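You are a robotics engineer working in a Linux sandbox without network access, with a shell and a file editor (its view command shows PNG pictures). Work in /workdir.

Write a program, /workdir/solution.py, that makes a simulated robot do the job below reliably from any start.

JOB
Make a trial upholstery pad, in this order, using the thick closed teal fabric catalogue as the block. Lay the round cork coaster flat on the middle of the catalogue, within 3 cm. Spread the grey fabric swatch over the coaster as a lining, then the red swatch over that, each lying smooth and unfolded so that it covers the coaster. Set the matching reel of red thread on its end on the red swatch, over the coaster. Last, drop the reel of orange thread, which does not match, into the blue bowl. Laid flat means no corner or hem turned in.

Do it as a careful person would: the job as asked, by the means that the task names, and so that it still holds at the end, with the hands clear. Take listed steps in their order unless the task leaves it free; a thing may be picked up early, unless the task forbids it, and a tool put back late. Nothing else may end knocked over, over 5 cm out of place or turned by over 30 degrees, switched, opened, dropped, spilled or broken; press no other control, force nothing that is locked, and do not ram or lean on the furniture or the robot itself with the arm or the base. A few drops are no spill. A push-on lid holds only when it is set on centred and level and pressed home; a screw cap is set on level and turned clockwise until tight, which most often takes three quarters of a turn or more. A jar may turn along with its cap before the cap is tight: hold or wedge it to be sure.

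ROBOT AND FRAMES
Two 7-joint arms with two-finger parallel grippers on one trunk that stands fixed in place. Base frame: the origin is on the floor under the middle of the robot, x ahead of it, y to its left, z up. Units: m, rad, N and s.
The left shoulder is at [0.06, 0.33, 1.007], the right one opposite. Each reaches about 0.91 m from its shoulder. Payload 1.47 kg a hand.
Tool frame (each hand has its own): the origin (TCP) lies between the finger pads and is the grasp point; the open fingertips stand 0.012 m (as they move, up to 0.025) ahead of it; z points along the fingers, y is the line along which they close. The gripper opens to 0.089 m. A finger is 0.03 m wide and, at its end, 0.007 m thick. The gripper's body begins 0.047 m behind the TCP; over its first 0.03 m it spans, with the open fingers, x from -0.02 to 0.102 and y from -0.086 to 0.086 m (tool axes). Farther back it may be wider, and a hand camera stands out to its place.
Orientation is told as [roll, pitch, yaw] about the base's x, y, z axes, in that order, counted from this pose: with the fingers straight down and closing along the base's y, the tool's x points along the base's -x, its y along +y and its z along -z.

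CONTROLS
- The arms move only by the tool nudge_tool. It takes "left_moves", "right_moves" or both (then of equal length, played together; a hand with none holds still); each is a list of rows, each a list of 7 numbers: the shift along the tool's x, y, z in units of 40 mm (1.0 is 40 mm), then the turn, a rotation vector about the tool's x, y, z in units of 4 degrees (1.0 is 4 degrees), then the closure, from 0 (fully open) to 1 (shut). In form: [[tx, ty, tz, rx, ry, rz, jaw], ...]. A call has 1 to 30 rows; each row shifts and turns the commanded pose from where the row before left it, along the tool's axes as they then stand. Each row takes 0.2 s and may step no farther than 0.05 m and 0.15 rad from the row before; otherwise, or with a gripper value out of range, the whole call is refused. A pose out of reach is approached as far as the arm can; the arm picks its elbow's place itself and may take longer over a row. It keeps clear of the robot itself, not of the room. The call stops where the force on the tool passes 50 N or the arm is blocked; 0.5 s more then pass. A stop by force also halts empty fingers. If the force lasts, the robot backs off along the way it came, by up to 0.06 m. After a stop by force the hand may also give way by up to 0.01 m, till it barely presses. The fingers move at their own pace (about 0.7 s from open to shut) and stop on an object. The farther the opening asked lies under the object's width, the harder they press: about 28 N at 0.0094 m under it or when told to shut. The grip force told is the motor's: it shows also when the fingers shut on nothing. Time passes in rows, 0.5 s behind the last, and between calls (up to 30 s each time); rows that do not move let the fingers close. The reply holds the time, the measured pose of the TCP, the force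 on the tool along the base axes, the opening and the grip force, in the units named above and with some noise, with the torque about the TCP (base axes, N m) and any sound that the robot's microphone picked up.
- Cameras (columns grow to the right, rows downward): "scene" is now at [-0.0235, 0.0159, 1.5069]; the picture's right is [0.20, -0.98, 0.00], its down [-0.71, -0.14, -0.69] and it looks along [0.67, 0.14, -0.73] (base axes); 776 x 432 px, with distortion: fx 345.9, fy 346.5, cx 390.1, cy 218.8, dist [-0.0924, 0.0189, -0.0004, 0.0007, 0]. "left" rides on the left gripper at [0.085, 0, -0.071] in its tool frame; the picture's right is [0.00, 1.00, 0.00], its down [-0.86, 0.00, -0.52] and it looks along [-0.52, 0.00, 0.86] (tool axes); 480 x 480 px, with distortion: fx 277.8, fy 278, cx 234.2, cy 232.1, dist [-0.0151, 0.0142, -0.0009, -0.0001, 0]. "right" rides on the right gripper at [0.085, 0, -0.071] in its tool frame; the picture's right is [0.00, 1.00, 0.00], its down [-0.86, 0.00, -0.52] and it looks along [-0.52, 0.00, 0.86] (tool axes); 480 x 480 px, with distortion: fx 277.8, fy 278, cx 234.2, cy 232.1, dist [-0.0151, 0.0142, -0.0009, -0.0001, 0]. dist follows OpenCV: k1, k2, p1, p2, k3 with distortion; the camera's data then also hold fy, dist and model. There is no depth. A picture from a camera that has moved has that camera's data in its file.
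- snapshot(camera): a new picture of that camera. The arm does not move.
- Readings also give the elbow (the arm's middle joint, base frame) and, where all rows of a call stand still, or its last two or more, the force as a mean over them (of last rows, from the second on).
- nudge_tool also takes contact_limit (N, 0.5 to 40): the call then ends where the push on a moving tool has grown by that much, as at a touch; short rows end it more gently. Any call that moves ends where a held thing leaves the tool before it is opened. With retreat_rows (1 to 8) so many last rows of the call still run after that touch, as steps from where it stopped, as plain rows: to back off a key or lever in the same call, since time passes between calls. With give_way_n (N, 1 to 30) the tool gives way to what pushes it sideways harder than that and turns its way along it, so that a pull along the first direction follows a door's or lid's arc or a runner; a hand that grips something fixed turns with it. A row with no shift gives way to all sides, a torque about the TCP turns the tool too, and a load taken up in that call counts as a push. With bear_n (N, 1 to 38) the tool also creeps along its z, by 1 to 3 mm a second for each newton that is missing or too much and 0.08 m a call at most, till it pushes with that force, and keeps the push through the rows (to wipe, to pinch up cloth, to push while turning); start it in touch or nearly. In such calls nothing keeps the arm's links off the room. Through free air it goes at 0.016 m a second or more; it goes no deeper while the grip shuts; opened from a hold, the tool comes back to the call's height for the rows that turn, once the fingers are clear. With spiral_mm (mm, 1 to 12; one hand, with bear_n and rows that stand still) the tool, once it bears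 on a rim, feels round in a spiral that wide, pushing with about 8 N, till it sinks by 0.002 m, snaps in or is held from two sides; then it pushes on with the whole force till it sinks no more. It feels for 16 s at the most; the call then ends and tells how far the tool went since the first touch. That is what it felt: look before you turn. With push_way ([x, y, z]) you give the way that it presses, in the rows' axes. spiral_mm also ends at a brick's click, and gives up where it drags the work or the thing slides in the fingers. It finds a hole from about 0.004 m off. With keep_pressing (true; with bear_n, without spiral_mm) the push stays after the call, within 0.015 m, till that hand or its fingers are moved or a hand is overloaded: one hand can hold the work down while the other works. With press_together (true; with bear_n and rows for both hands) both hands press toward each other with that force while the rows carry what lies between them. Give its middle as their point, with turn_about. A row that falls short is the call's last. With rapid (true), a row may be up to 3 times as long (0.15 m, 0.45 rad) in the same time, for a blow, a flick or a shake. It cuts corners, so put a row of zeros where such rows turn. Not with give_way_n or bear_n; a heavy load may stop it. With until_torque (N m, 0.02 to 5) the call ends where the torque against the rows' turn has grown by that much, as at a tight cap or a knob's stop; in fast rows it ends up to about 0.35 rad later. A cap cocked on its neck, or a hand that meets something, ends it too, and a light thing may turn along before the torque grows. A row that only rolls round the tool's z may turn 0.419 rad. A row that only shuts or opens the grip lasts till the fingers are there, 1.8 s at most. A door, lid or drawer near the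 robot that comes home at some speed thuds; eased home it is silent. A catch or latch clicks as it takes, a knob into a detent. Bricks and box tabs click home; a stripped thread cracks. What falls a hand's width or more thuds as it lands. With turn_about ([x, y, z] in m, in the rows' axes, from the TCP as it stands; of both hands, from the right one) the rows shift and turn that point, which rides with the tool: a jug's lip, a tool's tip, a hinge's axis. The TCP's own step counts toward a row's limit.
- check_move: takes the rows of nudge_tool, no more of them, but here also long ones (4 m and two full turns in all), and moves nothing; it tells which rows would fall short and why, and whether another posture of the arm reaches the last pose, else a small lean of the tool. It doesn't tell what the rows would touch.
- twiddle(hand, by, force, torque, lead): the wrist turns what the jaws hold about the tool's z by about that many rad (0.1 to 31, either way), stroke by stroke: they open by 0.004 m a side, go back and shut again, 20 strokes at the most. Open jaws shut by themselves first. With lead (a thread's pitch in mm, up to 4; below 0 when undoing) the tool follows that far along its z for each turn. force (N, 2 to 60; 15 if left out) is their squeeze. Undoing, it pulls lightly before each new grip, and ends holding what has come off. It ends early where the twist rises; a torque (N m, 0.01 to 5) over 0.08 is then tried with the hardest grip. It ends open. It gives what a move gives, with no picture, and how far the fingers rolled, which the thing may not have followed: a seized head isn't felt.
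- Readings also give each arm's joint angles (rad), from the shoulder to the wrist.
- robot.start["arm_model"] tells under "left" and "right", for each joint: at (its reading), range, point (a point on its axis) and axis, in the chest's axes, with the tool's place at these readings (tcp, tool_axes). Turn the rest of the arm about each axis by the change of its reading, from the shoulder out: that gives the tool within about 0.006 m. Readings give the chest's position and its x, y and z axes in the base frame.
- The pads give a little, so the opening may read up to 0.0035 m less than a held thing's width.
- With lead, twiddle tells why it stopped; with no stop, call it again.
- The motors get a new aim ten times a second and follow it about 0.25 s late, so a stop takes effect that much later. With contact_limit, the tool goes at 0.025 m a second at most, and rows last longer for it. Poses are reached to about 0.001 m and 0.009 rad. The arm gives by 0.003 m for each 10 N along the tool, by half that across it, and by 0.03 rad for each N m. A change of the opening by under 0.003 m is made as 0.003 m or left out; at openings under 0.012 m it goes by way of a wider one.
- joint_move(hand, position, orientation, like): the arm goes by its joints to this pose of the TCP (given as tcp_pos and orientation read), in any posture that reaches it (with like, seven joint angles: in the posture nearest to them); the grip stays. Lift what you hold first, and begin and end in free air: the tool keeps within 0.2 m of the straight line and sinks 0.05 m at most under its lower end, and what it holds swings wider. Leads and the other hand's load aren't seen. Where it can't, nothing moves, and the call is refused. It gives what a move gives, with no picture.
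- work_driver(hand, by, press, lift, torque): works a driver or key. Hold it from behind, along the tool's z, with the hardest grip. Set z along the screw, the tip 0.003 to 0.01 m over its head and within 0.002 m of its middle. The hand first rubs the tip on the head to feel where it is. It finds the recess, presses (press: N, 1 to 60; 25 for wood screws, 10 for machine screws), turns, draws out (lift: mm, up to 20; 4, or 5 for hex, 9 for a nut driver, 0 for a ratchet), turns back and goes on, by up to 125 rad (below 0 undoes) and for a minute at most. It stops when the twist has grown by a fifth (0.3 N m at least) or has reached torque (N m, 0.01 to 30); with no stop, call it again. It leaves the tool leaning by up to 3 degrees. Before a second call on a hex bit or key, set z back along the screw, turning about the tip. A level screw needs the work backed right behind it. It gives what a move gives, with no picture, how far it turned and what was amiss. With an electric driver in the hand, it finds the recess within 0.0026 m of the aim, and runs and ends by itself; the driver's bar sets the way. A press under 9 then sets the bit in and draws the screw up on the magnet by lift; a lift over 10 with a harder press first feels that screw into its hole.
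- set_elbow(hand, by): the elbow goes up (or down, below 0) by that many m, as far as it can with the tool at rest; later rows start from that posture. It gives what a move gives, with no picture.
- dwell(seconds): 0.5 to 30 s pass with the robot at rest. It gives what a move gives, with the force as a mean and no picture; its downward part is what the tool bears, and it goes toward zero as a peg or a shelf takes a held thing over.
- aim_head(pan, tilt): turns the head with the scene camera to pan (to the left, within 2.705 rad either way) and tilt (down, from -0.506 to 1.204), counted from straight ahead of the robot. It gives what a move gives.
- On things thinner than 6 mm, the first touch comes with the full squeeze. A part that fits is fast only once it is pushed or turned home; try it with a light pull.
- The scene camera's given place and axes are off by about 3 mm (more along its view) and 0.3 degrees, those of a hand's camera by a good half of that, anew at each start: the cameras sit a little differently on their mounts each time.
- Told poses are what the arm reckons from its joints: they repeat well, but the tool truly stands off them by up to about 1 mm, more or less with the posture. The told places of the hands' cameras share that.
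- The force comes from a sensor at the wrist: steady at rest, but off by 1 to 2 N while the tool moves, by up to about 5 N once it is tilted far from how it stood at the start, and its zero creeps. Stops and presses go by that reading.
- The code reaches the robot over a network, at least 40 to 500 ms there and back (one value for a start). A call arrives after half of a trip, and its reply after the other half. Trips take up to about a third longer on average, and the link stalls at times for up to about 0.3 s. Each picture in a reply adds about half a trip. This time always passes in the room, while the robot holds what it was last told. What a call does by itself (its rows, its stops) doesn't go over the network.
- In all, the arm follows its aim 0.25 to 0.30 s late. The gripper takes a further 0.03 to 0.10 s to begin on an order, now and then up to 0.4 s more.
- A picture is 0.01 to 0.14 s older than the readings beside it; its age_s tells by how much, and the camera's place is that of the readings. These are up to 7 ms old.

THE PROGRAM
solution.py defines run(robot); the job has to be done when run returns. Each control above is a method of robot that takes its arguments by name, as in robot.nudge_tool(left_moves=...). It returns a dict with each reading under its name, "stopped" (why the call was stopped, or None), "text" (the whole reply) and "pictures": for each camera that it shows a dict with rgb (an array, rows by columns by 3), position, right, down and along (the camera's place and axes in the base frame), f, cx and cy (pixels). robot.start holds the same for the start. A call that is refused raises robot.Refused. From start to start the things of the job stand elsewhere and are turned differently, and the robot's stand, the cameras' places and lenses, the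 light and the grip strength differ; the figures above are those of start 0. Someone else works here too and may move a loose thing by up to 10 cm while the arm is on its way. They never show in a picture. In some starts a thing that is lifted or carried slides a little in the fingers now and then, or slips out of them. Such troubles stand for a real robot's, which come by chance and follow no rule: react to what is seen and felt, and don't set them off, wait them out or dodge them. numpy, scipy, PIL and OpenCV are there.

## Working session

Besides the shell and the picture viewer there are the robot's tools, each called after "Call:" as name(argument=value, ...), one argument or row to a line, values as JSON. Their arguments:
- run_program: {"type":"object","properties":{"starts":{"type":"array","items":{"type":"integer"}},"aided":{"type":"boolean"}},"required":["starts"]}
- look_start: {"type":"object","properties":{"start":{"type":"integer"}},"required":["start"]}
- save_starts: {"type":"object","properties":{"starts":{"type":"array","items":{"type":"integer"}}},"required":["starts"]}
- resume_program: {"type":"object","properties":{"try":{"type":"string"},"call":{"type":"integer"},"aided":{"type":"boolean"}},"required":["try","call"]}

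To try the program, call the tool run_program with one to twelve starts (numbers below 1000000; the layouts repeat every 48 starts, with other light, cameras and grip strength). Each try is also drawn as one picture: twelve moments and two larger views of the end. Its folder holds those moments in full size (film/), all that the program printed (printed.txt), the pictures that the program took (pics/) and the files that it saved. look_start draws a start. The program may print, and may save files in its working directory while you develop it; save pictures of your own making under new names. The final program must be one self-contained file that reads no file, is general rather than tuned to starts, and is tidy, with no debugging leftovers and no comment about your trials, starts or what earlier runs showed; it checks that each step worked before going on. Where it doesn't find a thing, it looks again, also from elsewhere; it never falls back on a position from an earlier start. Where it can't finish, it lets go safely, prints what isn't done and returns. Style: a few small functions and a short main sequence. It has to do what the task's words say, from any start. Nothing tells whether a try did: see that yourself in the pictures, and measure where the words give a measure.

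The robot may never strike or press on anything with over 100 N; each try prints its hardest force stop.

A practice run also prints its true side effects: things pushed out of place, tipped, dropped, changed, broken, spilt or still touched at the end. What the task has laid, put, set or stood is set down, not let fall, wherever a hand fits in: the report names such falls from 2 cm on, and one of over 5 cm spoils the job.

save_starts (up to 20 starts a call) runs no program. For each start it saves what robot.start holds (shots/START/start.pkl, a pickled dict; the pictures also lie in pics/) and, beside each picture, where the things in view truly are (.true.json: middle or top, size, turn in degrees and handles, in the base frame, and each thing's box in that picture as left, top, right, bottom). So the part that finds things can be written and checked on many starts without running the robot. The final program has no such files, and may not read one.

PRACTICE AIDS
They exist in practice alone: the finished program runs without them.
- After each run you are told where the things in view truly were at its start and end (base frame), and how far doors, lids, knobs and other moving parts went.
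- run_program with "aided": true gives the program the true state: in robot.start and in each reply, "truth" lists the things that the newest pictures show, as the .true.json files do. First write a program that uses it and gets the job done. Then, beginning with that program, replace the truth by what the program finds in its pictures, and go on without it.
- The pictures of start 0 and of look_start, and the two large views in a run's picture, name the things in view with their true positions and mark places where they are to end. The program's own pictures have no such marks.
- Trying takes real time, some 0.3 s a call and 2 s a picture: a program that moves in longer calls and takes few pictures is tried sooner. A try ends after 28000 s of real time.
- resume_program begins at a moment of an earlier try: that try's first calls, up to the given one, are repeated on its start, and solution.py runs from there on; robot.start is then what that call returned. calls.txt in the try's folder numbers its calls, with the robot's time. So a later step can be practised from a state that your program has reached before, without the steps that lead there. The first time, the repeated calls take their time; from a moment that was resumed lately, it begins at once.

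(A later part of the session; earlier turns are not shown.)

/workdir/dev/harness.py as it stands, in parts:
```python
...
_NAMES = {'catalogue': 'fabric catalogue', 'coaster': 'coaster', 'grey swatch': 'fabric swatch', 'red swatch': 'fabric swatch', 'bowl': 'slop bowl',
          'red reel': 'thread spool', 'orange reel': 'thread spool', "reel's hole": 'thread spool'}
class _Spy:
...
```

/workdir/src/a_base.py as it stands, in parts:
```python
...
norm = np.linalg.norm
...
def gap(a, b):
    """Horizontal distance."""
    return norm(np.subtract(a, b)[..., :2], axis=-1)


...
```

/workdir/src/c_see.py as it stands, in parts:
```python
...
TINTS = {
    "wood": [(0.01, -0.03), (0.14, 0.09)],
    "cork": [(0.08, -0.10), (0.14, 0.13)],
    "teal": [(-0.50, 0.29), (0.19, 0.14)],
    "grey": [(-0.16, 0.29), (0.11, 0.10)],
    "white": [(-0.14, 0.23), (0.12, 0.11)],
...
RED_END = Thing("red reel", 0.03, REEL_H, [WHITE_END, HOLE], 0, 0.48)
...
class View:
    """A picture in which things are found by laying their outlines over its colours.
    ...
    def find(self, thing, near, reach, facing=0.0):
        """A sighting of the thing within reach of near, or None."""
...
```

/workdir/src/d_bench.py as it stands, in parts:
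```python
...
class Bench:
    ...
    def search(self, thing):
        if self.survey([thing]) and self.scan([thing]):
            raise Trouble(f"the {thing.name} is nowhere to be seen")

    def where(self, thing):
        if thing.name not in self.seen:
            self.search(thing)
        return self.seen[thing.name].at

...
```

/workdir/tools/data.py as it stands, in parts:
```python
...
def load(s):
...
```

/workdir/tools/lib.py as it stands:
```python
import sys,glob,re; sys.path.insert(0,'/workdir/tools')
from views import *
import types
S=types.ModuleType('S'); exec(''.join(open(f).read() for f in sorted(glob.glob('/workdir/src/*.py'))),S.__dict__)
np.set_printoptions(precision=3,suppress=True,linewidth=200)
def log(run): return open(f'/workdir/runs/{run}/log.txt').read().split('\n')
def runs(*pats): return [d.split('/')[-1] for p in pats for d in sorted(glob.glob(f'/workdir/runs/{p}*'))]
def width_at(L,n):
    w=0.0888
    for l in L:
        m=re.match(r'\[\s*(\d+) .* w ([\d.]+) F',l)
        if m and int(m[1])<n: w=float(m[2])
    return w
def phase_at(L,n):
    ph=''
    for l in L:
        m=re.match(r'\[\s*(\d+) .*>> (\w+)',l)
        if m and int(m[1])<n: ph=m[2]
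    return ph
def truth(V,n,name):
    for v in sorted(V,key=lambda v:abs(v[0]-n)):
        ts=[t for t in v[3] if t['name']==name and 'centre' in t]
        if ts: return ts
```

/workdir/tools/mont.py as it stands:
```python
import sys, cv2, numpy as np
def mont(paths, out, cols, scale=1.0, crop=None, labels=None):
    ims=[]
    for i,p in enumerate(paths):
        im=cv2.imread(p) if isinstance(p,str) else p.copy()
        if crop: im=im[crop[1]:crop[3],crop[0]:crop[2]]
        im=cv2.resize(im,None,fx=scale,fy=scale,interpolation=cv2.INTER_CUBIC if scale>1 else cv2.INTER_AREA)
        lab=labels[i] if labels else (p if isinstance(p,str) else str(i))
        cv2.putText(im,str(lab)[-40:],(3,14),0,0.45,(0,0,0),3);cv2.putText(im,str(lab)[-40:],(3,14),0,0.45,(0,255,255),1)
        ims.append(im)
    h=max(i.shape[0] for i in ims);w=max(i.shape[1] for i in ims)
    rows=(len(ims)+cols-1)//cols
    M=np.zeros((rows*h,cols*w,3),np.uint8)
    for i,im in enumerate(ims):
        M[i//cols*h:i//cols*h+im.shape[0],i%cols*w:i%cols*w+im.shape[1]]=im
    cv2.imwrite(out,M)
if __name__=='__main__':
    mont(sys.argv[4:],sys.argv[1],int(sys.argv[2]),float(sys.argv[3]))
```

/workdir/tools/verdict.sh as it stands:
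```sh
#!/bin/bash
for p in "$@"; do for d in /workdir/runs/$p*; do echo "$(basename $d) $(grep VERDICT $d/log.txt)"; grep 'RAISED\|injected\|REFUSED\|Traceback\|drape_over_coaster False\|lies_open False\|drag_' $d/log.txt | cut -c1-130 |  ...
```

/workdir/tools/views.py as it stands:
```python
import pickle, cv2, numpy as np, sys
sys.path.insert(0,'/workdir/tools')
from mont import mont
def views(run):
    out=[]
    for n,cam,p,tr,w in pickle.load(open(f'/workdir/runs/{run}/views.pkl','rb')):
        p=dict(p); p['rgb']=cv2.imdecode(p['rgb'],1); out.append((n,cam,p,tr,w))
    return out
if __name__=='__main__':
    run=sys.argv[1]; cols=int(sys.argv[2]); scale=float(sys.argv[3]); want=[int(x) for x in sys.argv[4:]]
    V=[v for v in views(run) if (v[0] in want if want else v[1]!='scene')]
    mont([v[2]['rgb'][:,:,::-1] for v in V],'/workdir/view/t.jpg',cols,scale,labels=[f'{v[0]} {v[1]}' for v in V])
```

```bash
cd /workdir && tools/verdict.sh 025 | cut -c1-170; for s in 12 16 22; do echo == $s; grep -n "persist red reel" runs/025_start$s/log.txt; sed -n '/persist red reel/,$p' runs/025_start$s/log.txt | grep -v "SEE catal" | head -32 | cut -c1-170; done
```

```text
025_start11 [249  569.5] VERDICT GOOD coaster 10 | margin 7 open 1.0 top 0.788 | margin 9 open 1.0 top 0.792 | reel 1 tilt 0 | bowl 24 | setbacks 4 slips 0 drapes 4 pinch
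      [ 30   71.3] !!!! injected slip ('coaster', 'scoop_coaster') 16
      [ 82  194.2] !!!! injected slip ('grey swatch', 'drape_over_coaster') 10
      [ 82  194.2] << RAISED drape_over_coaster Setback('the held thing left the tool')
      [ 93  214.7] << lies_open False
      [126  296.1] !!!! injected slip ('red swatch', 'pinch_up') 4
      [126  296.1] << RAISED pinch_up Setback('the held thing left the tool')
      [168  390.0] !!!! injected slip ('red reel', 'carry_reel') 10
      [168  390.0] << RAISED carry_reel Setback('the held thing left the tool')
      [239  550.8] !!!! injected slip ('orange reel', 'carry_reel') 22
      [239  550.8] << RAISED carry_reel Setback('the held thing left the tool')
025_start12 [187  334.0] VERDICT BAD coaster 4 | margin 12 open 1.0 top 0.79 | margin 9 open 1.0 top 0.793 | reel 255 tilt 0 | bowl 301 | setbacks 4 slips 0 drapes 2 pinc
      [ 31   61.4] !!!! injected slip ('coaster', 'scoop_coaster') 9
      [ 80  150.9] !!!! injected slip ('grey swatch', 'drape_over_coaster') 3
      [ 80  150.9] << RAISED drape_over_coaster Setback('the held thing left the tool')
      [ 88  160.3] << lies_open False
      [120  225.9] !!!! injected slip ('red swatch', 'pinch_up') 2
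      [120  225.9] << RAISED pinch_up Setback('the held thing left the tool')
      [158  291.4] !!!! injected slip ('red reel', 'carry_reel') 19
      [158  291.4] << RAISED carry_reel Setback('the held thing left the tool')
      [184  329.9] << RAISED persist Trouble('the red reel is nowhere to be seen')
025_start16 [261  494.7] VERDICT BAD coaster 4 | margin 6 open 1.0 top 0.789 | margin 2 open 1.0 top 0.792 | reel 199 tilt 0 | bowl 192 | setbacks 3 slips 0 drapes 3 pinc
      [ 30   61.0] !!!! injected slip ('coaster', 'scoop_coaster') 6
      [ 78  152.9] !!!! injected slip ('grey swatch', 'pinch_up') 3
      [ 78  152.9] << RAISED pinch_up Setback('the held thing left the tool')
      [118  230.8] !!!! injected slip ('red swatch', 'drape_over_coaster') 7
      [118  230.8] << RAISED drape_over_coaster Setback('the held thing left the tool')
      [126  239.4] << lies_open False
      [257  487.1] << RAISED persist Trouble('the red reel does not come to its place')
025_start22 [273  516.7] VERDICT BAD coaster 4 | margin -28 open 0.92 top 0.797 | margin 9 open 1.0 top 0.8 | reel 1 tilt 179 | bowl 392 | setbacks 7 slips 3 drapes 4 pin
      [ 30   65.3] !!!! injected slip ('coaster', 'scoop_coaster') 24
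      [ 58  111.3] !!!! injected slip ('grey swatch', 'pinch_up') 3
      [ 58  111.3] << RAISED pinch_up Setback('the held thing left the tool')
      [101  199.3] !!!! injected slip ('red swatch', 'drape_over_coaster') 13
      [101  199.3] << RAISED drape_over_coaster Setback('the held thing left the tool')
      [111  211.4] << lies_open False
      [149  285.6] !!!! injected slip ('red reel', 'carry_reel') 19
      [149  285.6] << RAISED carry_reel Setback('the held thing left the tool')
      [161  307.9] << RAISED carry_reel Setback('stopped in row 6 (right hand): the held thing left the tool; the commanded pose is now 
      [173  331.5] << RAISED carry_reel Setback('stopped in row 18 (right hand): the held thing left the tool; the commanded pose is now
      [188  361.6] << RAISED carry_reel Setback('stopped in row 5 (left hand): the held thing left the tool; the commanded pose is now t
      [269  510.0] << RAISED persist Trouble('the red reel does not come to its place')
== 12
232:[148  274.0] >> persist red reel
[148  274.0] >> persist red reel
[149  275.5]   nudge r [ 0.496 -0.097  0.998] w 0.0888 F [-0.1  0.2 -0.4] q [ 0.5 -0.2  0.   2.3  0.   0.6 -0. ] el 1.3  
[150  275.5] SEE red reel 0.00 NO [ 0.574 -0.04   0.786] 0 err [ 28. 255.] centre=[0.546, -0.295, 0.771] tilt=0
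[150  275.5] >> take_reel 
[151  278.7]   nudge r [ 0.722 -0.28   0.877] w 0.0484 F [ 0.7  0.8 -0.7] q [ 0.2  0.5 -0.2  2.  -0.1 -0.   0.2] el 1.24  
[152  278.7] SEE red reel 0.86 ok [ 0.754 -0.273  0.75 ] 0 err [-0. -0.] centre=[0.754, -0.273, 0.771] tilt=0
[152  278.7] >> grasp 
[153  280.1]   nudge r [ 0.753 -0.273  0.826] w 0.0484 F [ 0.5  0.9 -0.2] q [ 0.2  0.7 -0.1  1.9 -0.1 -0.1  0.2] el 1.21  
[154  282.6]   nudge r [ 0.753 -0.273  0.786] w 0.0484 F [ 0.5  1.  -0.5] q [ 0.2  0.8 -0.1  1.9 -0.1 -0.2  0.2] el 1.18 {'contact_limit': 3} 
[155  283.7]   nudge r [ 0.753 -0.273  0.786] w 0.0324 F [ 0.4  1.  -0.4] q [ 0.2  0.8 -0.1  1.9 -0.1 -0.2  0.2] el 1.18  
[156  284.7]   nudge r [ 0.753 -0.273  0.786] w 0.0272 F [ 0.5  1.1 -0.2] q [ 0.2  0.8 -0.1  1.9 -0.1 -0.2  0.2] el 1.18  
[156  284.7] >> carry_reel 
[157  289.8]   nudge r [ 0.615 -0.067  0.841] w 0.036 F [0.5 0.2 0.1] q [ 0.4  0.4 -0.   2.2 -0.2 -0.2  0.1] el 1.25  
[158  291.4]   nudge r [ 0.615 -0.066  0.841] w 0.0 F [ 0.8  0.3 -0.2] q [ 0.4  0.4 -0.   2.2 -0.2 -0.2  0.1] el 1.25  
[158  291.4] !!!! injected slip ('red reel', 'carry_reel') 19
[158  291.4] << RAISED carry_reel Setback('the held thing left the tool')
[159  292.8]   nudge r [ 0.615 -0.066  0.841] w 0.0228 F [ 0.5  0.3 -0.2] q [ 0.4  0.4 -0.   2.2 -0.2 -0.2  0.1] el 1.25  
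[160  294.9]   nudge r [ 0.614 -0.067  0.961] w 0.0888 F [ 0.7  0.  -0.3] q [ 0.2  0.2  0.2  2.2 -0.1  0.1  0. ] el 1.29  
[161  296.6]   nudge r [ 0.496 -0.097  0.997] w 0.0888 F [ 0.4  0.5 -0.1] q [ 0.2 -0.2  0.3  2.3  0.1  0.6 -0.1] el 1.3  
[162  296.6] SEE red reel 0.00 NO [ 0.572 -0.046  0.786] 0 err [ 26. 249.] centre=[0.546, -0.295, 0.771] tilt=0
[162  296.6] >> take_reel 
[163  298.9]   nudge r [ 0.593 -0.08   0.912] w 0.0484 F [ 1.   0.5 -0.9] q [ 0.2  0.2  0.3  2.3  0.4 -0.1 -0.4] el 1.28  
[164  298.9] SEE red reel 0.02 NO [ 0.575 -0.052  0.786] 0 err [ 29. 243.] centre=[0.546, -0.295, 0.771] tilt=0
[164  298.9] SEE red reel 0.00 NO [ 0.606 -0.075  0.786] -92 err [ 60. 220.] centre=[0.546, -0.295, 0.771] tilt=0
[165  301.2]   nudge r [ 0.403 -0.169  1.079] w 0.0484 F [ 0.5  0.5 -0.1] q [ 0.3 -0.5  0.1  2.2  0.1  1.2 -0.1] el 1.29  
[166  304.0]   joint r [ 0.143 -0.701  1.08 ] w 0.0484 F [-0.1 -0.1 -0.3] q [-1.3 -0.5 -0.   2.2 -0.   1.2  0. ] el 1.29  
[168  305.1] SEE red reel 0.24 ok [ 1.063 -0.078  0.75 ] -7 err [ 5. -7.] centre=[1.058, -0.071, 0.764] tilt=90
[168  305.1] SEE red reel 0.24 ok [ 1.063 -0.078  0.75 ] -7 err [ 5. -7.] centre=[1.058, -0.071, 0.764] tilt=90
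[168  305.1] SEE red reel 0.66 ok [ 1.049 -0.078  0.75 ] 4 err [-9. -7.] centre=[1.058, -0.071, 0.764] tilt=90
[168  305.1] SEE red reel 0.66 ok [ 1.049 -0.078  0.75 ] 4 err [-9. -7.] centre=[1.058, -0.071, 0.764] tilt=90
[169  309.5]   joint l [0.433 0.258 1.08 ] w 0.0888 F [-0.1 -0.2 -0.3] q [ 0.2 -0.5  0.   2.2  0.   1.2 -0. ] el 1.29  
[170  310.5]   nudge l [0.484 0.248 1.074] w 0.0888 F [-0.3  0.  -0.3] q [ 0.2 -0.4  0.   2.3  0.   1.  -0. ] el 1.29  
== 16
236:[151  289.3] >> persist red reel
[151  289.3] >> persist red reel
[152  291.4]   nudge r [ 0.393 -0.147  1.079] w 0.0887 F [ 0.4 -0.3  0. ] q [ 0.5 -0.5  0.   2.2  0.   1.2 -0. ] el 1.29  
[153  294.3]   joint r [ 0.186 -0.689  1.08 ] w 0.0887 F [-0.1 -0.1  0.7] q [-1.2 -0.5  0.   2.2  0.   1.2 -0. ] el 1.29  
[154  297.3]   joint l [0.345 0.08  1.08 ] w 0.0887 F [ 0.1 -0.2  0.2] q [ 0.7 -0.5  0.   2.2  0.   1.2 -0. ] el 1.29  
[155  298.8]   nudge l [0.434 0.003 0.998] w 0.0887 F [ 0.1 -0.2  0.1] q [ 0.7 -0.2  0.   2.3  0.   0.6 -0. ] el 1.3  
[156  298.8] SEE red reel 0.24 NO [ 0.52  -0.095  0.786] 0 err [-79. 167.] centre=[0.599, -0.262, 0.771] tilt=0
[156  298.8] >> take_reel 
[157  302.2]   nudge l [ 0.591 -0.245  0.876] w 0.0481 F [-0.4  0.2  0.1] q [ 0.8  0.8  0.   1.4 -0.2  0.2  0.2] el 1.17  
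[158  302.2] SEE red reel 0.44 NO [ 0.601 -0.263  0.75 ] 0 err [ 2. -1.] centre=[0.599, -0.262, 0.771] tilt=0
[158  302.2] SEE red reel 0.00 NO [ 0.499 -0.373  0.75 ] -95 err [ 17. -83.] centre=[0.482, -0.29, 0.771] tilt=0
[159  305.6]   nudge l [0.317 0.051 1.079] w 0.0481 F [ 0.1  0.  -0.1] q [ 0.7 -0.5  0.1  2.2  0.   1.2 -0. ] el 1.29  
[160  308.8]   joint l [0.193 0.686 1.08 ] w 0.0481 F [-0.2  0.2  0.3] q [-1.2 -0.5 -0.   2.2 -0.   1.2  0. ] el 1.29  
[162  309.9] SEE red reel 0.49 ok [ 0.609 -0.263  0.75 ] -1 err [10. -1.] centre=[0.599, -0.262, 0.771] tilt=0
[162  309.9] SEE red reel 0.49 ok [ 0.609 -0.263  0.75 ] -1 err [10. -1.] centre=[0.599, -0.262, 0.771] tilt=0
[163  313.6]   joint l [0.346 0.079 1.08 ] w 0.0481 F [ 0.2  0.5 -0.4] q [ 0.7 -0.5  0.   2.2  0.   1.2 -0. ] el 1.29  
[164  315.1]   nudge l [0.436 0.001 0.998] w 0.0481 F [0.2 0.1 0.7] q [ 0.7 -0.2  0.   2.3  0.   0.6 -0. ] el 1.3  
[165  315.1] SEE red reel 0.20 NO [ 0.52  -0.096  0.786] 0 err [-79. 166.] centre=[0.599, -0.262, 0.771] tilt=0
[165  315.1] >> take_reel 
[166  318.4]   nudge l [ 0.591 -0.244  0.877] w 0.0481 F [-0.3 -0.2 -0.2] q [ 0.8  0.8  0.   1.4 -0.2  0.2  0.2] el 1.17  
[167  318.4] SEE red reel 0.42 NO [ 0.601 -0.263  0.75 ] 0 err [ 2. -1.] centre=[0.599, -0.262, 0.771] tilt=0
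[167  318.4] SEE red reel 0.00 NO [ 0.499 -0.373  0.75 ] -95 err [ 17. -83.] centre=[0.482, -0.29, 0.771] tilt=0
[168  321.9]   nudge l [0.318 0.051 1.079] w 0.0481 F [-0.2  0.2 -0.2] q [ 0.7 -0.5  0.1  2.2  0.   1.2 -0. ] el 1.29  
[169  324.9]   joint l [0.193 0.686 1.08 ] w 0.0481 F [0.1 0.  0.1] q [-1.2 -0.5 -0.   2.2 -0.   1.2  0. ] el 1.29  
[171  326.1] SEE red reel 0.49 ok [ 0.609 -0.263  0.75 ] -1 err [10. -1.] centre=[0.599, -0.262, 0.771] tilt=0
[171  326.1] SEE red reel 0.49 ok [ 0.609 -0.263  0.75 ] -1 err [10. -1.] centre=[0.599, -0.262, 0.771] tilt=0
[172  329.9]   joint l [0.345 0.079 1.079] w 0.0481 F [0.  0.2 0.2] q [ 0.7 -0.5  0.   2.2  0.   1.2 -0. ] el 1.29  
[173  331.4]   nudge l [0.434 0.001 0.997] w 0.0481 F [-0.1  0.1  0.4] q [ 0.7 -0.2  0.   2.3  0.   0.6 -0. ] el 1.31  
[174  331.4] SEE red reel 0.23 NO [ 0.52  -0.096  0.786] 0 err [-79. 166.] centre=[0.599, -0.262, 0.771] tilt=0
[174  331.4] >> take_reel 
[175  334.7]   nudge l [ 0.591 -0.245  0.877] w 0.0481 F [ 0.  -0.1  0.2] q [ 0.8  0.8  0.   1.4 -0.2  0.2  0.2] el 1.17  
[176  334.7] SEE red reel 0.42 NO [ 0.6   -0.263  0.75 ] 0 err [ 1. -1.] centre=[0.599, -0.262, 0.771] tilt=0
[176  334.7] SEE red reel 0.00 NO [ 0.499 -0.373  0.75 ] -95 err [ 17. -83.] centre=[0.482, -0.29, 0.771] tilt=0
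== 22
217:[136  261.0] >> persist red reel
[136  261.0] >> persist red reel
[137  263.0]   nudge l [0.412 0.188 1.079] w 0.0888 F [-0.7 -0.3  0. ] q [ 0.4 -0.5  0.   2.2  0.   1.2 -0. ] el 1.29  
[138  265.8]   joint l [0.163 0.695 1.079] w 0.0888 F [-1.2 -0.4  0.1] q [-1.3 -0.5 -0.   2.2 -0.   1.2  0. ] el 1.29  
[139  269.0]   joint r [ 0.316 -0.048  1.08 ] w 0.0888 F [ 0.1  0.5 -0.2] q [ 0.8 -0.5 -0.   2.2 -0.   1.2  0. ] el 1.29  
[140  270.7]   nudge r [0.413 0.058 0.995] w 0.0888 F [-0.1  0.  -0.1] q [ 0.8 -0.1  0.   2.3 -0.   0.5  0. ] el 1.3  
[141  270.7] SEE red reel 0.00 NO [0.472 0.151 0.786] 0 err [ 25. 256.] centre=[0.447, -0.105, 0.771] tilt=0
[141  270.7] >> take_reel 
[142  274.4]   nudge r [ 0.624 -0.182  0.877] w 0.0481 F [0.4 0.5 0.2] q [ 0.2  0.3  0.2  2.3  0.4 -0.2 -0.4] el 1.28  
[143  274.4] SEE red reel 0.84 ok [ 0.642 -0.175  0.75 ] 0 err [-1.  0.] centre=[0.643, -0.175, 0.771] tilt=0
[143  274.4] >> grasp 
[144  276.0]   nudge r [ 0.643 -0.175  0.826] w 0.0481 F [0.2 0.8 0.3] q [ 0.1  0.5  0.2  2.2  0.4 -0.3 -0.4] el 1.25  
[145  278.6]   nudge r [ 0.643 -0.175  0.786] w 0.0481 F [0.1 0.4 0.1] q [ 0.1  0.6  0.3  2.2  0.4 -0.4 -0.4] el 1.22 {'contact_limit': 3} 
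[146  279.8]   nudge r [ 0.643 -0.175  0.786] w 0.032 F [0.2 0.4 0.2] q [ 0.1  0.6  0.3  2.2  0.4 -0.4 -0.4] el 1.22  
[147  281.0]   nudge r [ 0.643 -0.175  0.786] w 0.0271 F [0.1 0.4 0.1] q [ 0.1  0.6  0.3  2.2  0.4 -0.4 -0.4] el 1.22  
[147  281.0] >> carry_reel 
[148  283.6]   nudge r [ 0.613 -0.108  0.84 ] w 0.0 F [-0.3  0.6  0.1] q [ 0.3  0.4  0.2  2.3  0.4 -0.3 -0.4] el 1.26  !! stopped in row 9 (right hand): the held thing le
[149  285.6]   nudge r [ 0.613 -0.109  0.84 ] w 0.0 F [ 0.1  0.5 -0.2] q [ 0.3  0.4  0.2  2.3  0.4 -0.3 -0.4] el 1.26  
[149  285.6] !!!! injected slip ('red reel', 'carry_reel') 19
[149  285.6] << RAISED carry_reel Setback('the held thing left the tool')
[150  287.1]   nudge r [ 0.613 -0.109  0.84 ] w 0.0228 F [ 0.1  0.4 -0.2] q [ 0.3  0.4  0.2  2.3  0.4 -0.3 -0.4] el 1.26  
[151  289.3]   nudge r [ 0.613 -0.108  0.959] w 0.0888 F [0.1 0.7 0. ] q [ 0.8  0.1 -0.4  2.3  0.2  0.1 -0.2] el 1.29  
[152  291.6]   nudge r [0.412 0.057 0.996] w 0.0888 F [ 0.2  0.3 -0.1] q [ 1.1 -0.1 -0.3  2.3 -0.1  0.5  0.1] el 1.3  
[153  291.6] SEE red reel 0.00 NO [0.478 0.135 0.786] 0 err [ 31. 240.] centre=[0.447, -0.105, 0.771] tilt=0
[153  291.6] >> take_reel 
[154  294.9]   nudge r [ 0.588 -0.115  0.877] w 0.0483 F [ 0.3  0.3 -0.3] q [ 0.9  0.3 -0.6  2.3 -0.8 -0.2  0.9] el 1.28  
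[155  294.9] SEE red reel 0.11 NO [ 0.587 -0.099  0.75 ] 0 err [-10.   4.] centre=[0.597, -0.103, 0.764] tilt=90
[155  294.9] SEE red reel 0.60 ok [ 0.598 -0.103  0.75 ] -51 err [1. 0.] centre=[0.597, -0.103, 0.764] tilt=90
[155  294.9] SEE red reel 0.60 ok [ 0.598 -0.103  0.75 ] -51 err [1. 0.] centre=[0.597, -0.103, 0.764] tilt=90
[155  294.9] SEE red reel 0.11 NO [ 0.587 -0.099  0.75 ] 0 err [-10.   4.] centre=[0.597, -0.103, 0.764] tilt=90
[155  294.9] >> take_toppled_reel 
[156  299.7]   nudge r [ 0.606 -0.112  0.892] w 0.0483 F [-0.3  1.3 -0.1] q [ 0.2  0.7 -0.1  1.4  0.5  1.4  0.9] el 1.21  
[156  299.7] >> grasp 
```

```bash
cd /workdir && sed -n '/persist red swatch/,$p' runs/025_start22/log.txt | grep -v "SEE catal" | grep "SEE\|>>\|<<\|!!" | head -75 | cut -c1-150; python3 - <<'E'
import sys; sys.path.insert(0,'/workdir/tools')
from lib import *
V=views('025_start22'); print([v[0] for v in V if v[0]>90])
E
```

```text
[ 90  176.5] >> persist red swatch
[ 94  181.1] SEE red swatch 0.78 ok [ 0.743 -0.021  0.75 ] -3 err [-3. -0.] centre=[0.746, -0.021, 0.751] lies_open=1.0 top_z=0.752
[ 94  181.1] SEE red swatch 0.78 ok [ 0.743 -0.021  0.75 ] -3 err [-3. -0.] centre=[0.746, -0.021, 0.751] lies_open=1.0 top_z=0.752
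[ 94  181.1] >> lies_open 
[ 94  181.1] << lies_open True
[ 94  181.1] >> reach_for_hem 
[ 97  187.9] SEE red swatch 0.53 ok [ 0.745 -0.025  0.75 ] -3 err [-1. -4.] centre=[0.746, -0.021, 0.751] lies_open=1.0 top_z=0.752
[ 97  187.9] >> pinch_up 
[ 99  193.9] >> drape_over_coaster 
[101  199.3] !!!! injected slip ('red swatch', 'drape_over_coaster') 13
[101  199.3] << RAISED drape_over_coaster Setback('the held thing left the tool')
[109  209.8] SEE red swatch 0.42 ok [0.539 0.127 0.778] 3 err [-26.  -1.] centre=[0.565, 0.128, 0.778] lies_open=0.96 top_z=0.791
[109  209.8] SEE red swatch 0.42 ok [0.539 0.127 0.778] 3 err [-26.  -1.] centre=[0.565, 0.128, 0.778] lies_open=0.96 top_z=0.791
[111  211.4] SEE red swatch 0.60 ok [0.546 0.126 0.778] 9 err [-19.  -2.] centre=[0.565, 0.128, 0.778] lies_open=0.96 top_z=0.791
[111  211.4] SEE red swatch 0.60 ok [0.546 0.126 0.778] 9 err [-19.  -2.] centre=[0.565, 0.128, 0.778] lies_open=0.96 top_z=0.791
[111  211.4] >> lies_open 
[111  211.4] << lies_open False
[111  211.4] SEE red swatch 0.86 ok [0.545 0.127 0.778] 9 err [-20.  -1.] centre=[0.565, 0.128, 0.778] lies_open=0.96 top_z=0.791
[111  211.4] SEE red swatch 0.65 ok [0.545 0.123 0.778] 93 err [-20.  -5.] centre=[0.565, 0.128, 0.778] lies_open=0.96 top_z=0.791
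[111  211.4] SEE red swatch 0.70 ok [0.565 0.131 0.778] 193 err [-0.  3.] centre=[0.565, 0.128, 0.778] lies_open=0.96 top_z=0.791
[111  211.4] SEE red swatch 0.67 ok [0.542 0.128 0.778] 285 err [-23.   0.] centre=[0.565, 0.128, 0.778] lies_open=0.96 top_z=0.791
[111  211.4] >> reach_for_hem 
[113  216.8] >> pinch_up 
[115  226.8] >> drape_over_coaster 
[117  228.6] >> drape 
[120  235.0] SEE red swatch 0.63 ok [0.504 0.141 0.778] 458 err [-5. -3.] centre=[0.509, 0.144, 0.788] lies_open=0.86 top_z=0.811
[121  239.6] >> drape 
[124  245.5] SEE red swatch 0.62 ok [0.494 0.147 0.778] 460 err [-5. -4.] centre=[0.499, 0.151, 0.789] lies_open=0.85 top_z=0.812
[124  245.5] << drape_over_coaster True
[124  245.5] >> release_and_pat 
[136  261.0] SEE red swatch 0.78 ok [0.496 0.151 0.778] 14 err [-4.  2.] centre=[0.5, 0.149, 0.786] lies_open=1.0 top_z=0.799
[136  261.0] SEE red swatch 0.78 ok [0.496 0.151 0.778] 14 err [-4.  2.] centre=[0.5, 0.149, 0.786] lies_open=1.0 top_z=0.799
[136  261.0] >> lies_open 
[136  261.0] << lies_open True
[136  261.0] >> persist red reel
[141  270.7] SEE red reel 0.00 NO [0.472 0.151 0.786] 0 err [ 25. 256.] centre=[0.447, -0.105, 0.771] tilt=0
[141  270.7] >> take_reel 
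[143  274.4] SEE red reel 0.84 ok [ 0.642 -0.175  0.75 ] 0 err [-1.  0.] centre=[0.643, -0.175, 0.771] tilt=0
[143  274.4] >> grasp 
[147  281.0] >> carry_reel 
[148  283.6]   nudge r [ 0.613 -0.108  0.84 ] w 0.0 F [-0.3  0.6  0.1] q [ 0.3  0.4  0.2  2.3  0.4 -0.3 -0.4] el 1.26  !! stopped in row 9 (right hand
[149  285.6] !!!! injected slip ('red reel', 'carry_reel') 19
[149  285.6] << RAISED carry_reel Setback('the held thing left the tool')
[153  291.6] SEE red reel 0.00 NO [0.478 0.135 0.786] 0 err [ 31. 240.] centre=[0.447, -0.105, 0.771] tilt=0
[153  291.6] >> take_reel 
[155  294.9] SEE red reel 0.11 NO [ 0.587 -0.099  0.75 ] 0 err [-10.   4.] centre=[0.597, -0.103, 0.764] tilt=90
[155  294.9] SEE red reel 0.60 ok [ 0.598 -0.103  0.75 ] -51 err [1. 0.] centre=[0.597, -0.103, 0.764] tilt=90
[155  294.9] SEE red reel 0.60 ok [ 0.598 -0.103  0.75 ] -51 err [1. 0.] centre=[0.597, -0.103, 0.764] tilt=90
[155  294.9] SEE red reel 0.11 NO [ 0.587 -0.099  0.75 ] 0 err [-10.   4.] centre=[0.597, -0.103, 0.764] tilt=90
[155  294.9] >> take_toppled_reel 
[156  299.7] >> grasp 
[160  306.0] >> carry_reel 
[161  307.9]   nudge r [ 0.599 -0.099  0.838] w 0.0 F [ 0.1  0.6 -0.2] q [ 0.3  0.7 -0.1  1.5  0.4  1.2  0.9] el 1.2  !! stopped in row 6 (right hand)
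[161  307.9] << RAISED carry_reel Setback('stopped in row 6 (right hand): the held thing left the tool; the commanded pose is now the measured one')
[165  315.4] SEE red reel 0.00 NO [0.472 0.142 0.786] 0 err [ 25. 247.] centre=[0.447, -0.105, 0.771] tilt=0
[165  315.4] >> take_reel 
[167  318.7] SEE red reel 0.05 NO [ 0.603 -0.111  0.75 ] 0 err [13.  9.] centre=[0.59, -0.12, 0.764] tilt=90
[167  318.7] SEE red reel 0.61 ok [ 0.589 -0.119  0.75 ] -4 err [-1.  1.] centre=[0.59, -0.12, 0.764] tilt=90
[167  318.7] SEE red reel 0.61 ok [ 0.589 -0.119  0.75 ] -4 err [-1.  1.] centre=[0.59, -0.12, 0.764] tilt=90
[167  318.7] SEE red reel 0.05 NO [ 0.581 -0.107  0.75 ] 0 err [-9. 13.] centre=[0.59, -0.12, 0.764] tilt=90
[167  318.7] >> take_toppled_reel 
[168  321.1] >> grasp 
[172  327.2] >> carry_reel 
[173  331.5]   nudge r [ 0.544 -0.022  0.832] w 0.0 F [ 0.1  0.  -0.3] q [-0.2  0.5  0.7  2.2 -0.7  0.3  0.3] el 1.25  !! stopped in row 18 (right han
[173  331.5] << RAISED carry_reel Setback('stopped in row 18 (right hand): the held thing left the tool; the commanded pose is now the measured one')
[180  345.8] SEE red reel 0.12 NO [0.469 0.148 0.786] 0 err [-13. 232.] centre=[0.482, -0.084, 0.764] tilt=90
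[180  345.8] >> take_reel 
[182  349.1] SEE red reel 0.00 NO [ 0.508 -0.026  0.75 ] 0 err [26. 58.] centre=[0.482, -0.084, 0.764] tilt=90
[182  349.1] SEE red reel 0.52 ok [ 0.479 -0.088  0.75 ] 35 err [-3. -4.] centre=[0.482, -0.084, 0.764] tilt=90
[182  349.1] SEE red reel 0.52 ok [ 0.479 -0.088  0.75 ] 31 err [-3. -4.] centre=[0.482, -0.084, 0.764] tilt=90
[182  349.1] SEE red reel 0.12 NO [ 0.467 -0.09   0.75 ] 0 err [-15.  -6.] centre=[0.482, -0.084, 0.764] tilt=90
[182  349.1] >> take_toppled_reel 
[183  353.9] >> grasp 
[187  360.0] >> carry_reel 
[188  361.6]   nudge l [ 0.489 -0.079  0.838] w 0.0 F [-0.6 -0.9  0. ] q [ 0.9  0.8 -0.5  1.4  0.8  1.4  0.8] el 1.18  !! stopped in row 5 (left hand)
[92, 94, 97, 105, 109, 111, 117, 120, 124, 134, 136, 141, 143, 153, 155, 165, 167, 180, 182, 195, 197, 204, 213, 215, 219, 222, 224, 228, 231, 233, 237, 240, 242, 246, 249, 251, 255, 258, 260, 264, 267, 269, 273]
```

```bash
cd /workdir && sed -n '/^\[188 /,$p' runs/025_start22/log.txt | grep -v "SEE catal" | head -42 | cut -c1-150; python3 tools/views.py 025_start22 4 0.7 92 111 117 136 195 197 213 215 && cp view/t.jpg view/t2.jpg && python3 tools/views.py 025_start16 3 0.9 149 156 158
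```

```text
[188  361.6]   nudge l [ 0.489 -0.079  0.838] w 0.0 F [-0.6 -0.9  0. ] q [ 0.9  0.8 -0.5  1.4  0.8  1.4  0.8] el 1.18  !! stopped in row 5 (left hand)
[188  361.6] << RAISED carry_reel Setback('stopped in row 5 (left hand): the held thing left the tool; the commanded pose is now the measured one')
[189  363.2]   nudge l [ 0.489 -0.079  0.838] w 0.0228 F [-0.9 -0.6  0.1] q [ 0.9  0.8 -0.5  1.4  0.8  1.4  0.8] el 1.18  
[190  365.4]   nudge l [ 0.488 -0.079  0.957] w 0.0888 F [-1.1 -0.5 -0.1] q [ 0.9  0.7 -0.5  1.2  0.7  1.6  0.9] el 1.21  
[191  368.9]   nudge l [0.336 0.068 1.08 ] w 0.0888 F [-0.4 -0.2 -0.1] q [ 1.2 -0.5 -0.4  2.2 -0.2  1.2  0.2] el 1.29  
[192  372.6]   joint l [0.163 0.696 1.079] w 0.0888 F [-0.9 -0.4 -0.3] q [-1.3 -0.5 -0.   2.2 -0.   1.2  0. ] el 1.29  
[193  375.8]   joint r [ 0.315 -0.048  1.08 ] w 0.0888 F [ 0.1  0.7 -0.1] q [ 0.8 -0.5 -0.   2.2 -0.   1.2  0. ] el 1.29  
[194  377.6]   nudge r [0.412 0.059 0.996] w 0.0888 F [0.1 1.2 0.4] q [ 0.8 -0.1  0.   2.3 -0.   0.5  0. ] el 1.3  
[195  377.6] SEE red reel 0.00 NO [0.472 0.138 0.786] 0 err [-26. 219.] centre=[0.498, -0.081, 0.764] tilt=90
[195  377.6] >> take_reel 
[196  380.7]   nudge r [ 0.467 -0.092  0.876] w 0.0481 F [0.2 0.6 0.2] q [ 0.3 -0.   0.2  2.8  0.  -0.3  0. ] el 1.3  
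[197  380.7] SEE red reel 0.10 NO [ 0.509 -0.077  0.75 ] 0 err [11.  4.] centre=[0.498, -0.081, 0.764] tilt=90
[197  380.7] SEE red reel 0.66 ok [ 0.499 -0.079  0.75 ] 39 err [1. 2.] centre=[0.498, -0.081, 0.764] tilt=90
[197  380.7] SEE red reel 0.66 ok [ 0.499 -0.079  0.75 ] 39 err [1. 2.] centre=[0.498, -0.081, 0.764] tilt=90
[197  380.7] SEE red reel 0.10 NO [ 0.509 -0.077  0.75 ] 0 err [11.  4.] centre=[0.498, -0.081, 0.764] tilt=90
[197  380.7] >> take_toppled_reel 
[198  384.9]   nudge r [ 0.508 -0.072  0.892] w 0.0481 F [ 0.   0.6 -0.1] q [ 0.8  0.7 -0.3  1.3  0.1  1.7 -0.2] el 1.2  
[198  384.9] >> grasp 
[199  386.3]   nudge r [ 0.508 -0.072  0.822] w 0.0421 F [ 0.4  0.4 -0.4] q [ 0.8  0.8 -0.3  1.4  0.1  1.6 -0.2] el 1.18  
[200  388.9]   nudge r [ 0.508 -0.072  0.782] w 0.0421 F [0.1 0.5 0.3] q [ 0.8  0.8 -0.3  1.4  0.1  1.5 -0.2] el 1.16 {'contact_limit': 3} 
[201  390.0]   nudge r [ 0.508 -0.072  0.782] w 0.032 F [0.1 0.5 0.2] q [ 0.8  0.8 -0.3  1.4  0.1  1.5 -0.2] el 1.17  
[202  391.2]   nudge r [ 0.508 -0.072  0.782] w 0.0276 F [0.1 0.6 0.3] q [ 0.8  0.8 -0.3  1.4  0.1  1.5 -0.2] el 1.17  
[202  391.2] >> carry_reel 
[203  397.8]   nudge r [0.484 0.141 0.838] w 0.0276 F [ 0.2  0.6 -0.4] q [ 0.6  0.7  0.3  2.2  0.3 -0.8 -0.3] el 1.2  
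[205  399.2]   nudge r [0.484 0.141 0.838] w 0.0276 F [ 0.1  0.6 -0.3] q [ 0.6  0.7  0.3  2.2  0.3 -0.8 -0.3] el 1.2  
[206  401.7]   nudge r [0.484 0.141 0.821] w 0.0276 F [0.2 0.2 1.1] q [ 0.6  0.7  0.3  2.2  0.2 -0.9 -0.3] el 1.19 {'contact_limit': 2.0} 
[207  403.3]   nudge r [0.484 0.141 0.82 ] w 0.0504 F [-0.1  0.5  0.1] q [ 0.6  0.7  0.3  2.2  0.2 -0.9 -0.3] el 1.19  
[208  405.4]   nudge r [0.484 0.141 0.94 ] w 0.0888 F [-0.2  0.7 -0.1] q [ 0.6  0.4  0.4  2.3  0.4 -0.6 -0.3] el 1.26  
[209  409.4]   nudge r [ 0.314 -0.048  1.079] w 0.0888 F [ 0.1  0.7 -0.1] q [ 1.7 -0.6 -0.6  2.2 -0.4  1.3  0.3] el 1.27  
[210  413.5]   joint r [ 0.216 -0.677  1.079] w 0.0888 F [ 0.3  0.5 -0.1] q [-1.2 -0.5  0.   2.2  0.   1.2  0. ] el 1.29  
[211  416.5]   joint l [0.411 0.186 1.08 ] w 0.0888 F [-1.  -0.3  0.1] q [ 0.4 -0.5  0.   2.2  0.   1.2 -0. ] el 1.29  
[212  417.7]   nudge l [0.427 0.18  1.006] w 0.0888 F [-1.  -0.1  1.1] q [ 0.4 -0.5  0.   2.5  0.   0.9 -0. ] el 1.29  
[213  417.7] SEE red reel 0.11 NO [0.481 0.152 0.786] 0 err [-18.  -1.] centre=[0.499, 0.153, 0.808] tilt=179
[213  417.7] >> take_reel 
[214  420.6]   nudge l [0.472 0.153 0.912] w 0.0481 F [-1.  -0.5 -0.1] q [-0.5 -0.4  0.9  2.7 -0.5  0.   1. ] el 1.29  
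[215  420.6] SEE red reel 0.25 NO [0.463 0.161 0.786] 0 err [-36.   8.] centre=[0.499, 0.153, 0.808] tilt=179
[215  420.6] SEE red reel 0.00 NO [0.502 0.144 0.786] -88 err [ 3. -9.] centre=[0.499, 0.153, 0.808] tilt=179
[216  423.1]   nudge l [0.409 0.18  1.079] w 0.0481 F [-1.3 -0.4  0.3] q [ 0.4 -0.5  0.   2.2  0.   1.2 -0. ] el 1.29  
[217  425.9]   joint l [0.163 0.695 1.08 ] w 0.0481 F [-1.1 -0.4 -0.1] q [-1.3 -0.5 -0.   2.2 -0.   1.2  0. ] el 1.29  
[219  427.1] SEE red reel 0.39 ok [0.529 0.164 0.75 ] 4 err [30. 11.] centre=[0.499, 0.153, 0.808] tilt=179
[219  427.1] SEE red reel 0.32 ok [0.503 0.156 0.786] 4 err [4. 3.] centre=[0.499, 0.153, 0.808] tilt=179
[220  430.8]   joint l [0.412 0.187 1.08 ] w 0.0481 F [-1.2 -0.4  0.6] q [ 0.4 -0.5  0.   2.2  0.   1.2 -0. ] el 1.29  
```

View /workdir/view/t2.jpg

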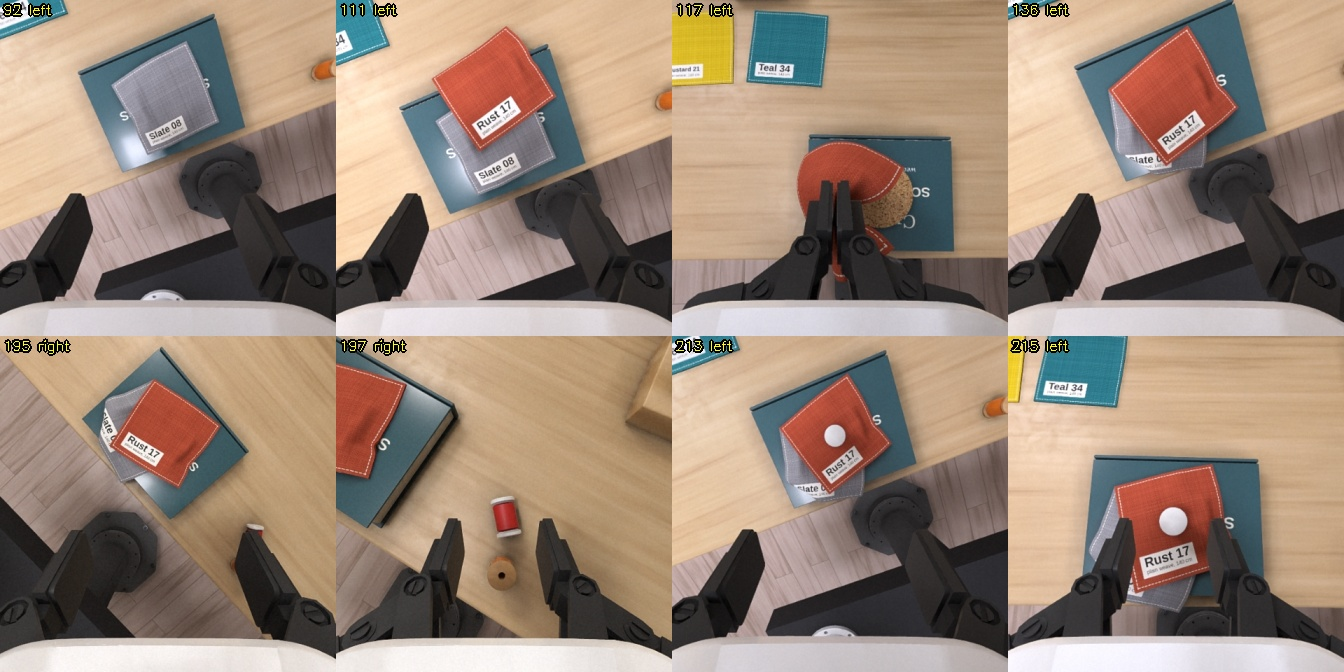

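View /workdir/view/t.jpg

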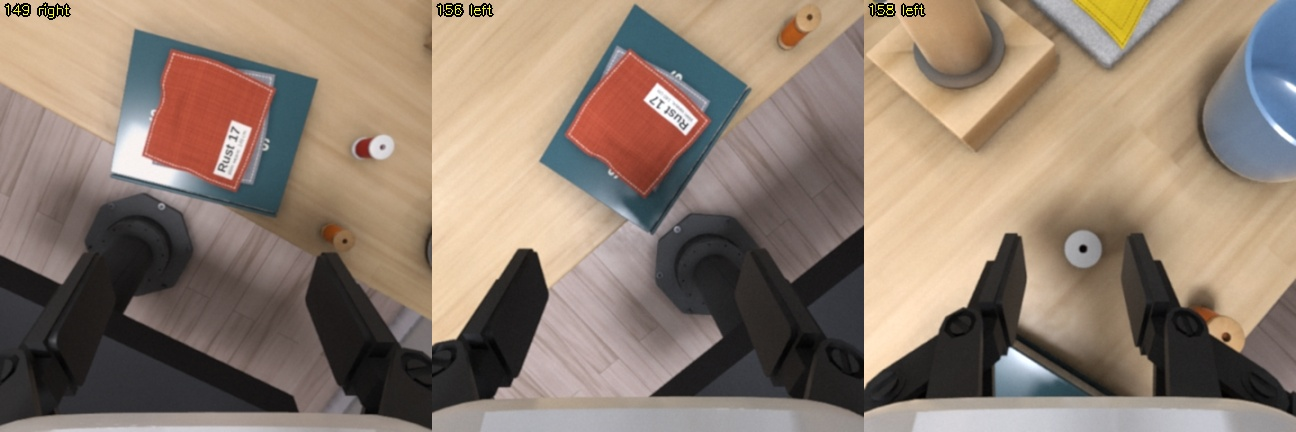

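```bash
cd /workdir && cat > tools/endt.py <<'E'
from lib import *
import pickle,os
if not os.path.exists('/tmp/endcases.pkl') or len(sys.argv)>1:
    cases=[]
    for run in runs('017','020','023','024','025','026','027','028'):
        try: V={v[0]:v for v in views(run)}
        except Exception: continue
        seen=set()
        for l in log(run):
            m=re.search(r'\[\s*(\d+).*SEE red reel ([\d.]+) (ok|NO) \[(.*?)\] (-?\d+)',l)
            if m and int(m[1]) in V and V[int(m[1])][1]!='scene' and int(m[1]) not in seen and len(seen)<8:
                n=int(m[1]); seen.add(n); at=np.array(m[4].split(),float); v=V[n]
                ts=[t for t in v[3] if t['name']=='thread spool' and 'centre' in t and S.gap(t['centre'],at)<0.04]
                kind='none' if not ts else 'lying' if 45<ts[0]['tilt']<135 else 'stand'
                if kind=='stand': at=np.array(ts[0]['centre'])-[0,0,0.0215]
                cases.append((run,n,kind,at,v[2],v[4]))
    pickle.dump(cases,open('/tmp/endcases.pkl','wb'))
cases=pickle.load(open('/tmp/endcases.pkl','rb'))
ring=lambda x,y: np.where(np.hypot(x,y)>0.0045,np.hypot(x,y)-S.REEL_R,np.inf)
P=S.Patch
S.TINTS['pale']=S.TINTS['white']
orig=S.View.layer
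def layer(self,c):
    if isinstance(c,float):
        fit=np.clip(2.5-1.5*S.norm((self.tint-(-0.14,0.23))/(0.12,0.11),axis=2),0,1); return (fit*np.clip((self.light-c)/0.2,0,1)).astype(np.float32)
    return orig(self,c)
S.View.layer=layer
T={'old':S.RED_END.patches}
for d in (-0.2,-0.45,-0.7): T[f'ring{d}']=[P(d,S.REEL_H,ring,0.01)]; T[f'hole{d}']=[P(d,S.REEL_H,ring,0.01),S.HOLE]
R={k:{'stand':[],'none':[],'lying':[]} for k in T}
for run,n,kind,at,p,w in cases:
    v=S.View(p,w)
    for k,pt in T.items():
        f=v.find(S.RED_END._replace(patches=pt,least_score=0),at,0.03); R[k][kind].append(round(float(f.score),2))
for k in T: print(k,'stand',len(R[k]['stand']),sorted(R[k]['stand'])[:9],'none',sorted(R[k]['none'])[-6:],'lying',sorted(R[k]['lying'])[-4:])
E
python3 tools/endt.py
```

```text
old stand 27 [0.41, 0.42, 0.44, 0.46, 0.58, 0.58, 0.69, 0.74, 0.74] none [0.29, 0.3, 0.3, 0.31, 0.33, 0.35] lying [0.11, 0.12, 0.16, 0.24]
ring-0.2 stand 27 [0.45, 0.46, 0.47, 0.49, 0.63, 0.64, 0.81, 0.82, 0.87] none [0.63, 0.63, 0.64, 0.64, 0.67, 0.67] lying [0.23, 0.26, 0.4, 0.53]
hole-0.2 stand 27 [0.41, 0.42, 0.44, 0.46, 0.58, 0.58, 0.69, 0.74, 0.74] none [0.29, 0.3, 0.3, 0.31, 0.33, 0.35] lying [0.11, 0.12, 0.16, 0.21]
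ring-0.45 stand 27 [0.78, 0.87, 0.89, 0.9, 0.91, 0.91, 0.91, 0.91, 0.92] none [0.65, 0.65, 0.65, 0.68, 0.68, 0.69] lying [0.27, 0.32, 0.45, 0.59]
hole-0.45 stand 27 [0.68, 0.72, 0.74, 0.74, 0.77, 0.77, 0.78, 0.79, 0.82] none [0.3, 0.31, 0.31, 0.34, 0.36, 0.37] lying [0.13, 0.14, 0.19, 0.25]
ring-0.7 stand 27 [0.77, 0.84, 0.87, 0.89, 0.9, 0.91, 0.91, 0.91, 0.92] none [0.65, 0.66, 0.66, 0.68, 0.68, 0.69] lying [0.28, 0.38, 0.52, 0.62]
hole-0.7 stand 27 [0.68, 0.7, 0.74, 0.74, 0.77, 0.77, 0.78, 0.78, 0.79] none [0.32, 0.32, 0.32, 0.35, 0.37, 0.37] lying [0.13, 0.14, 0.22, 0.26]
```

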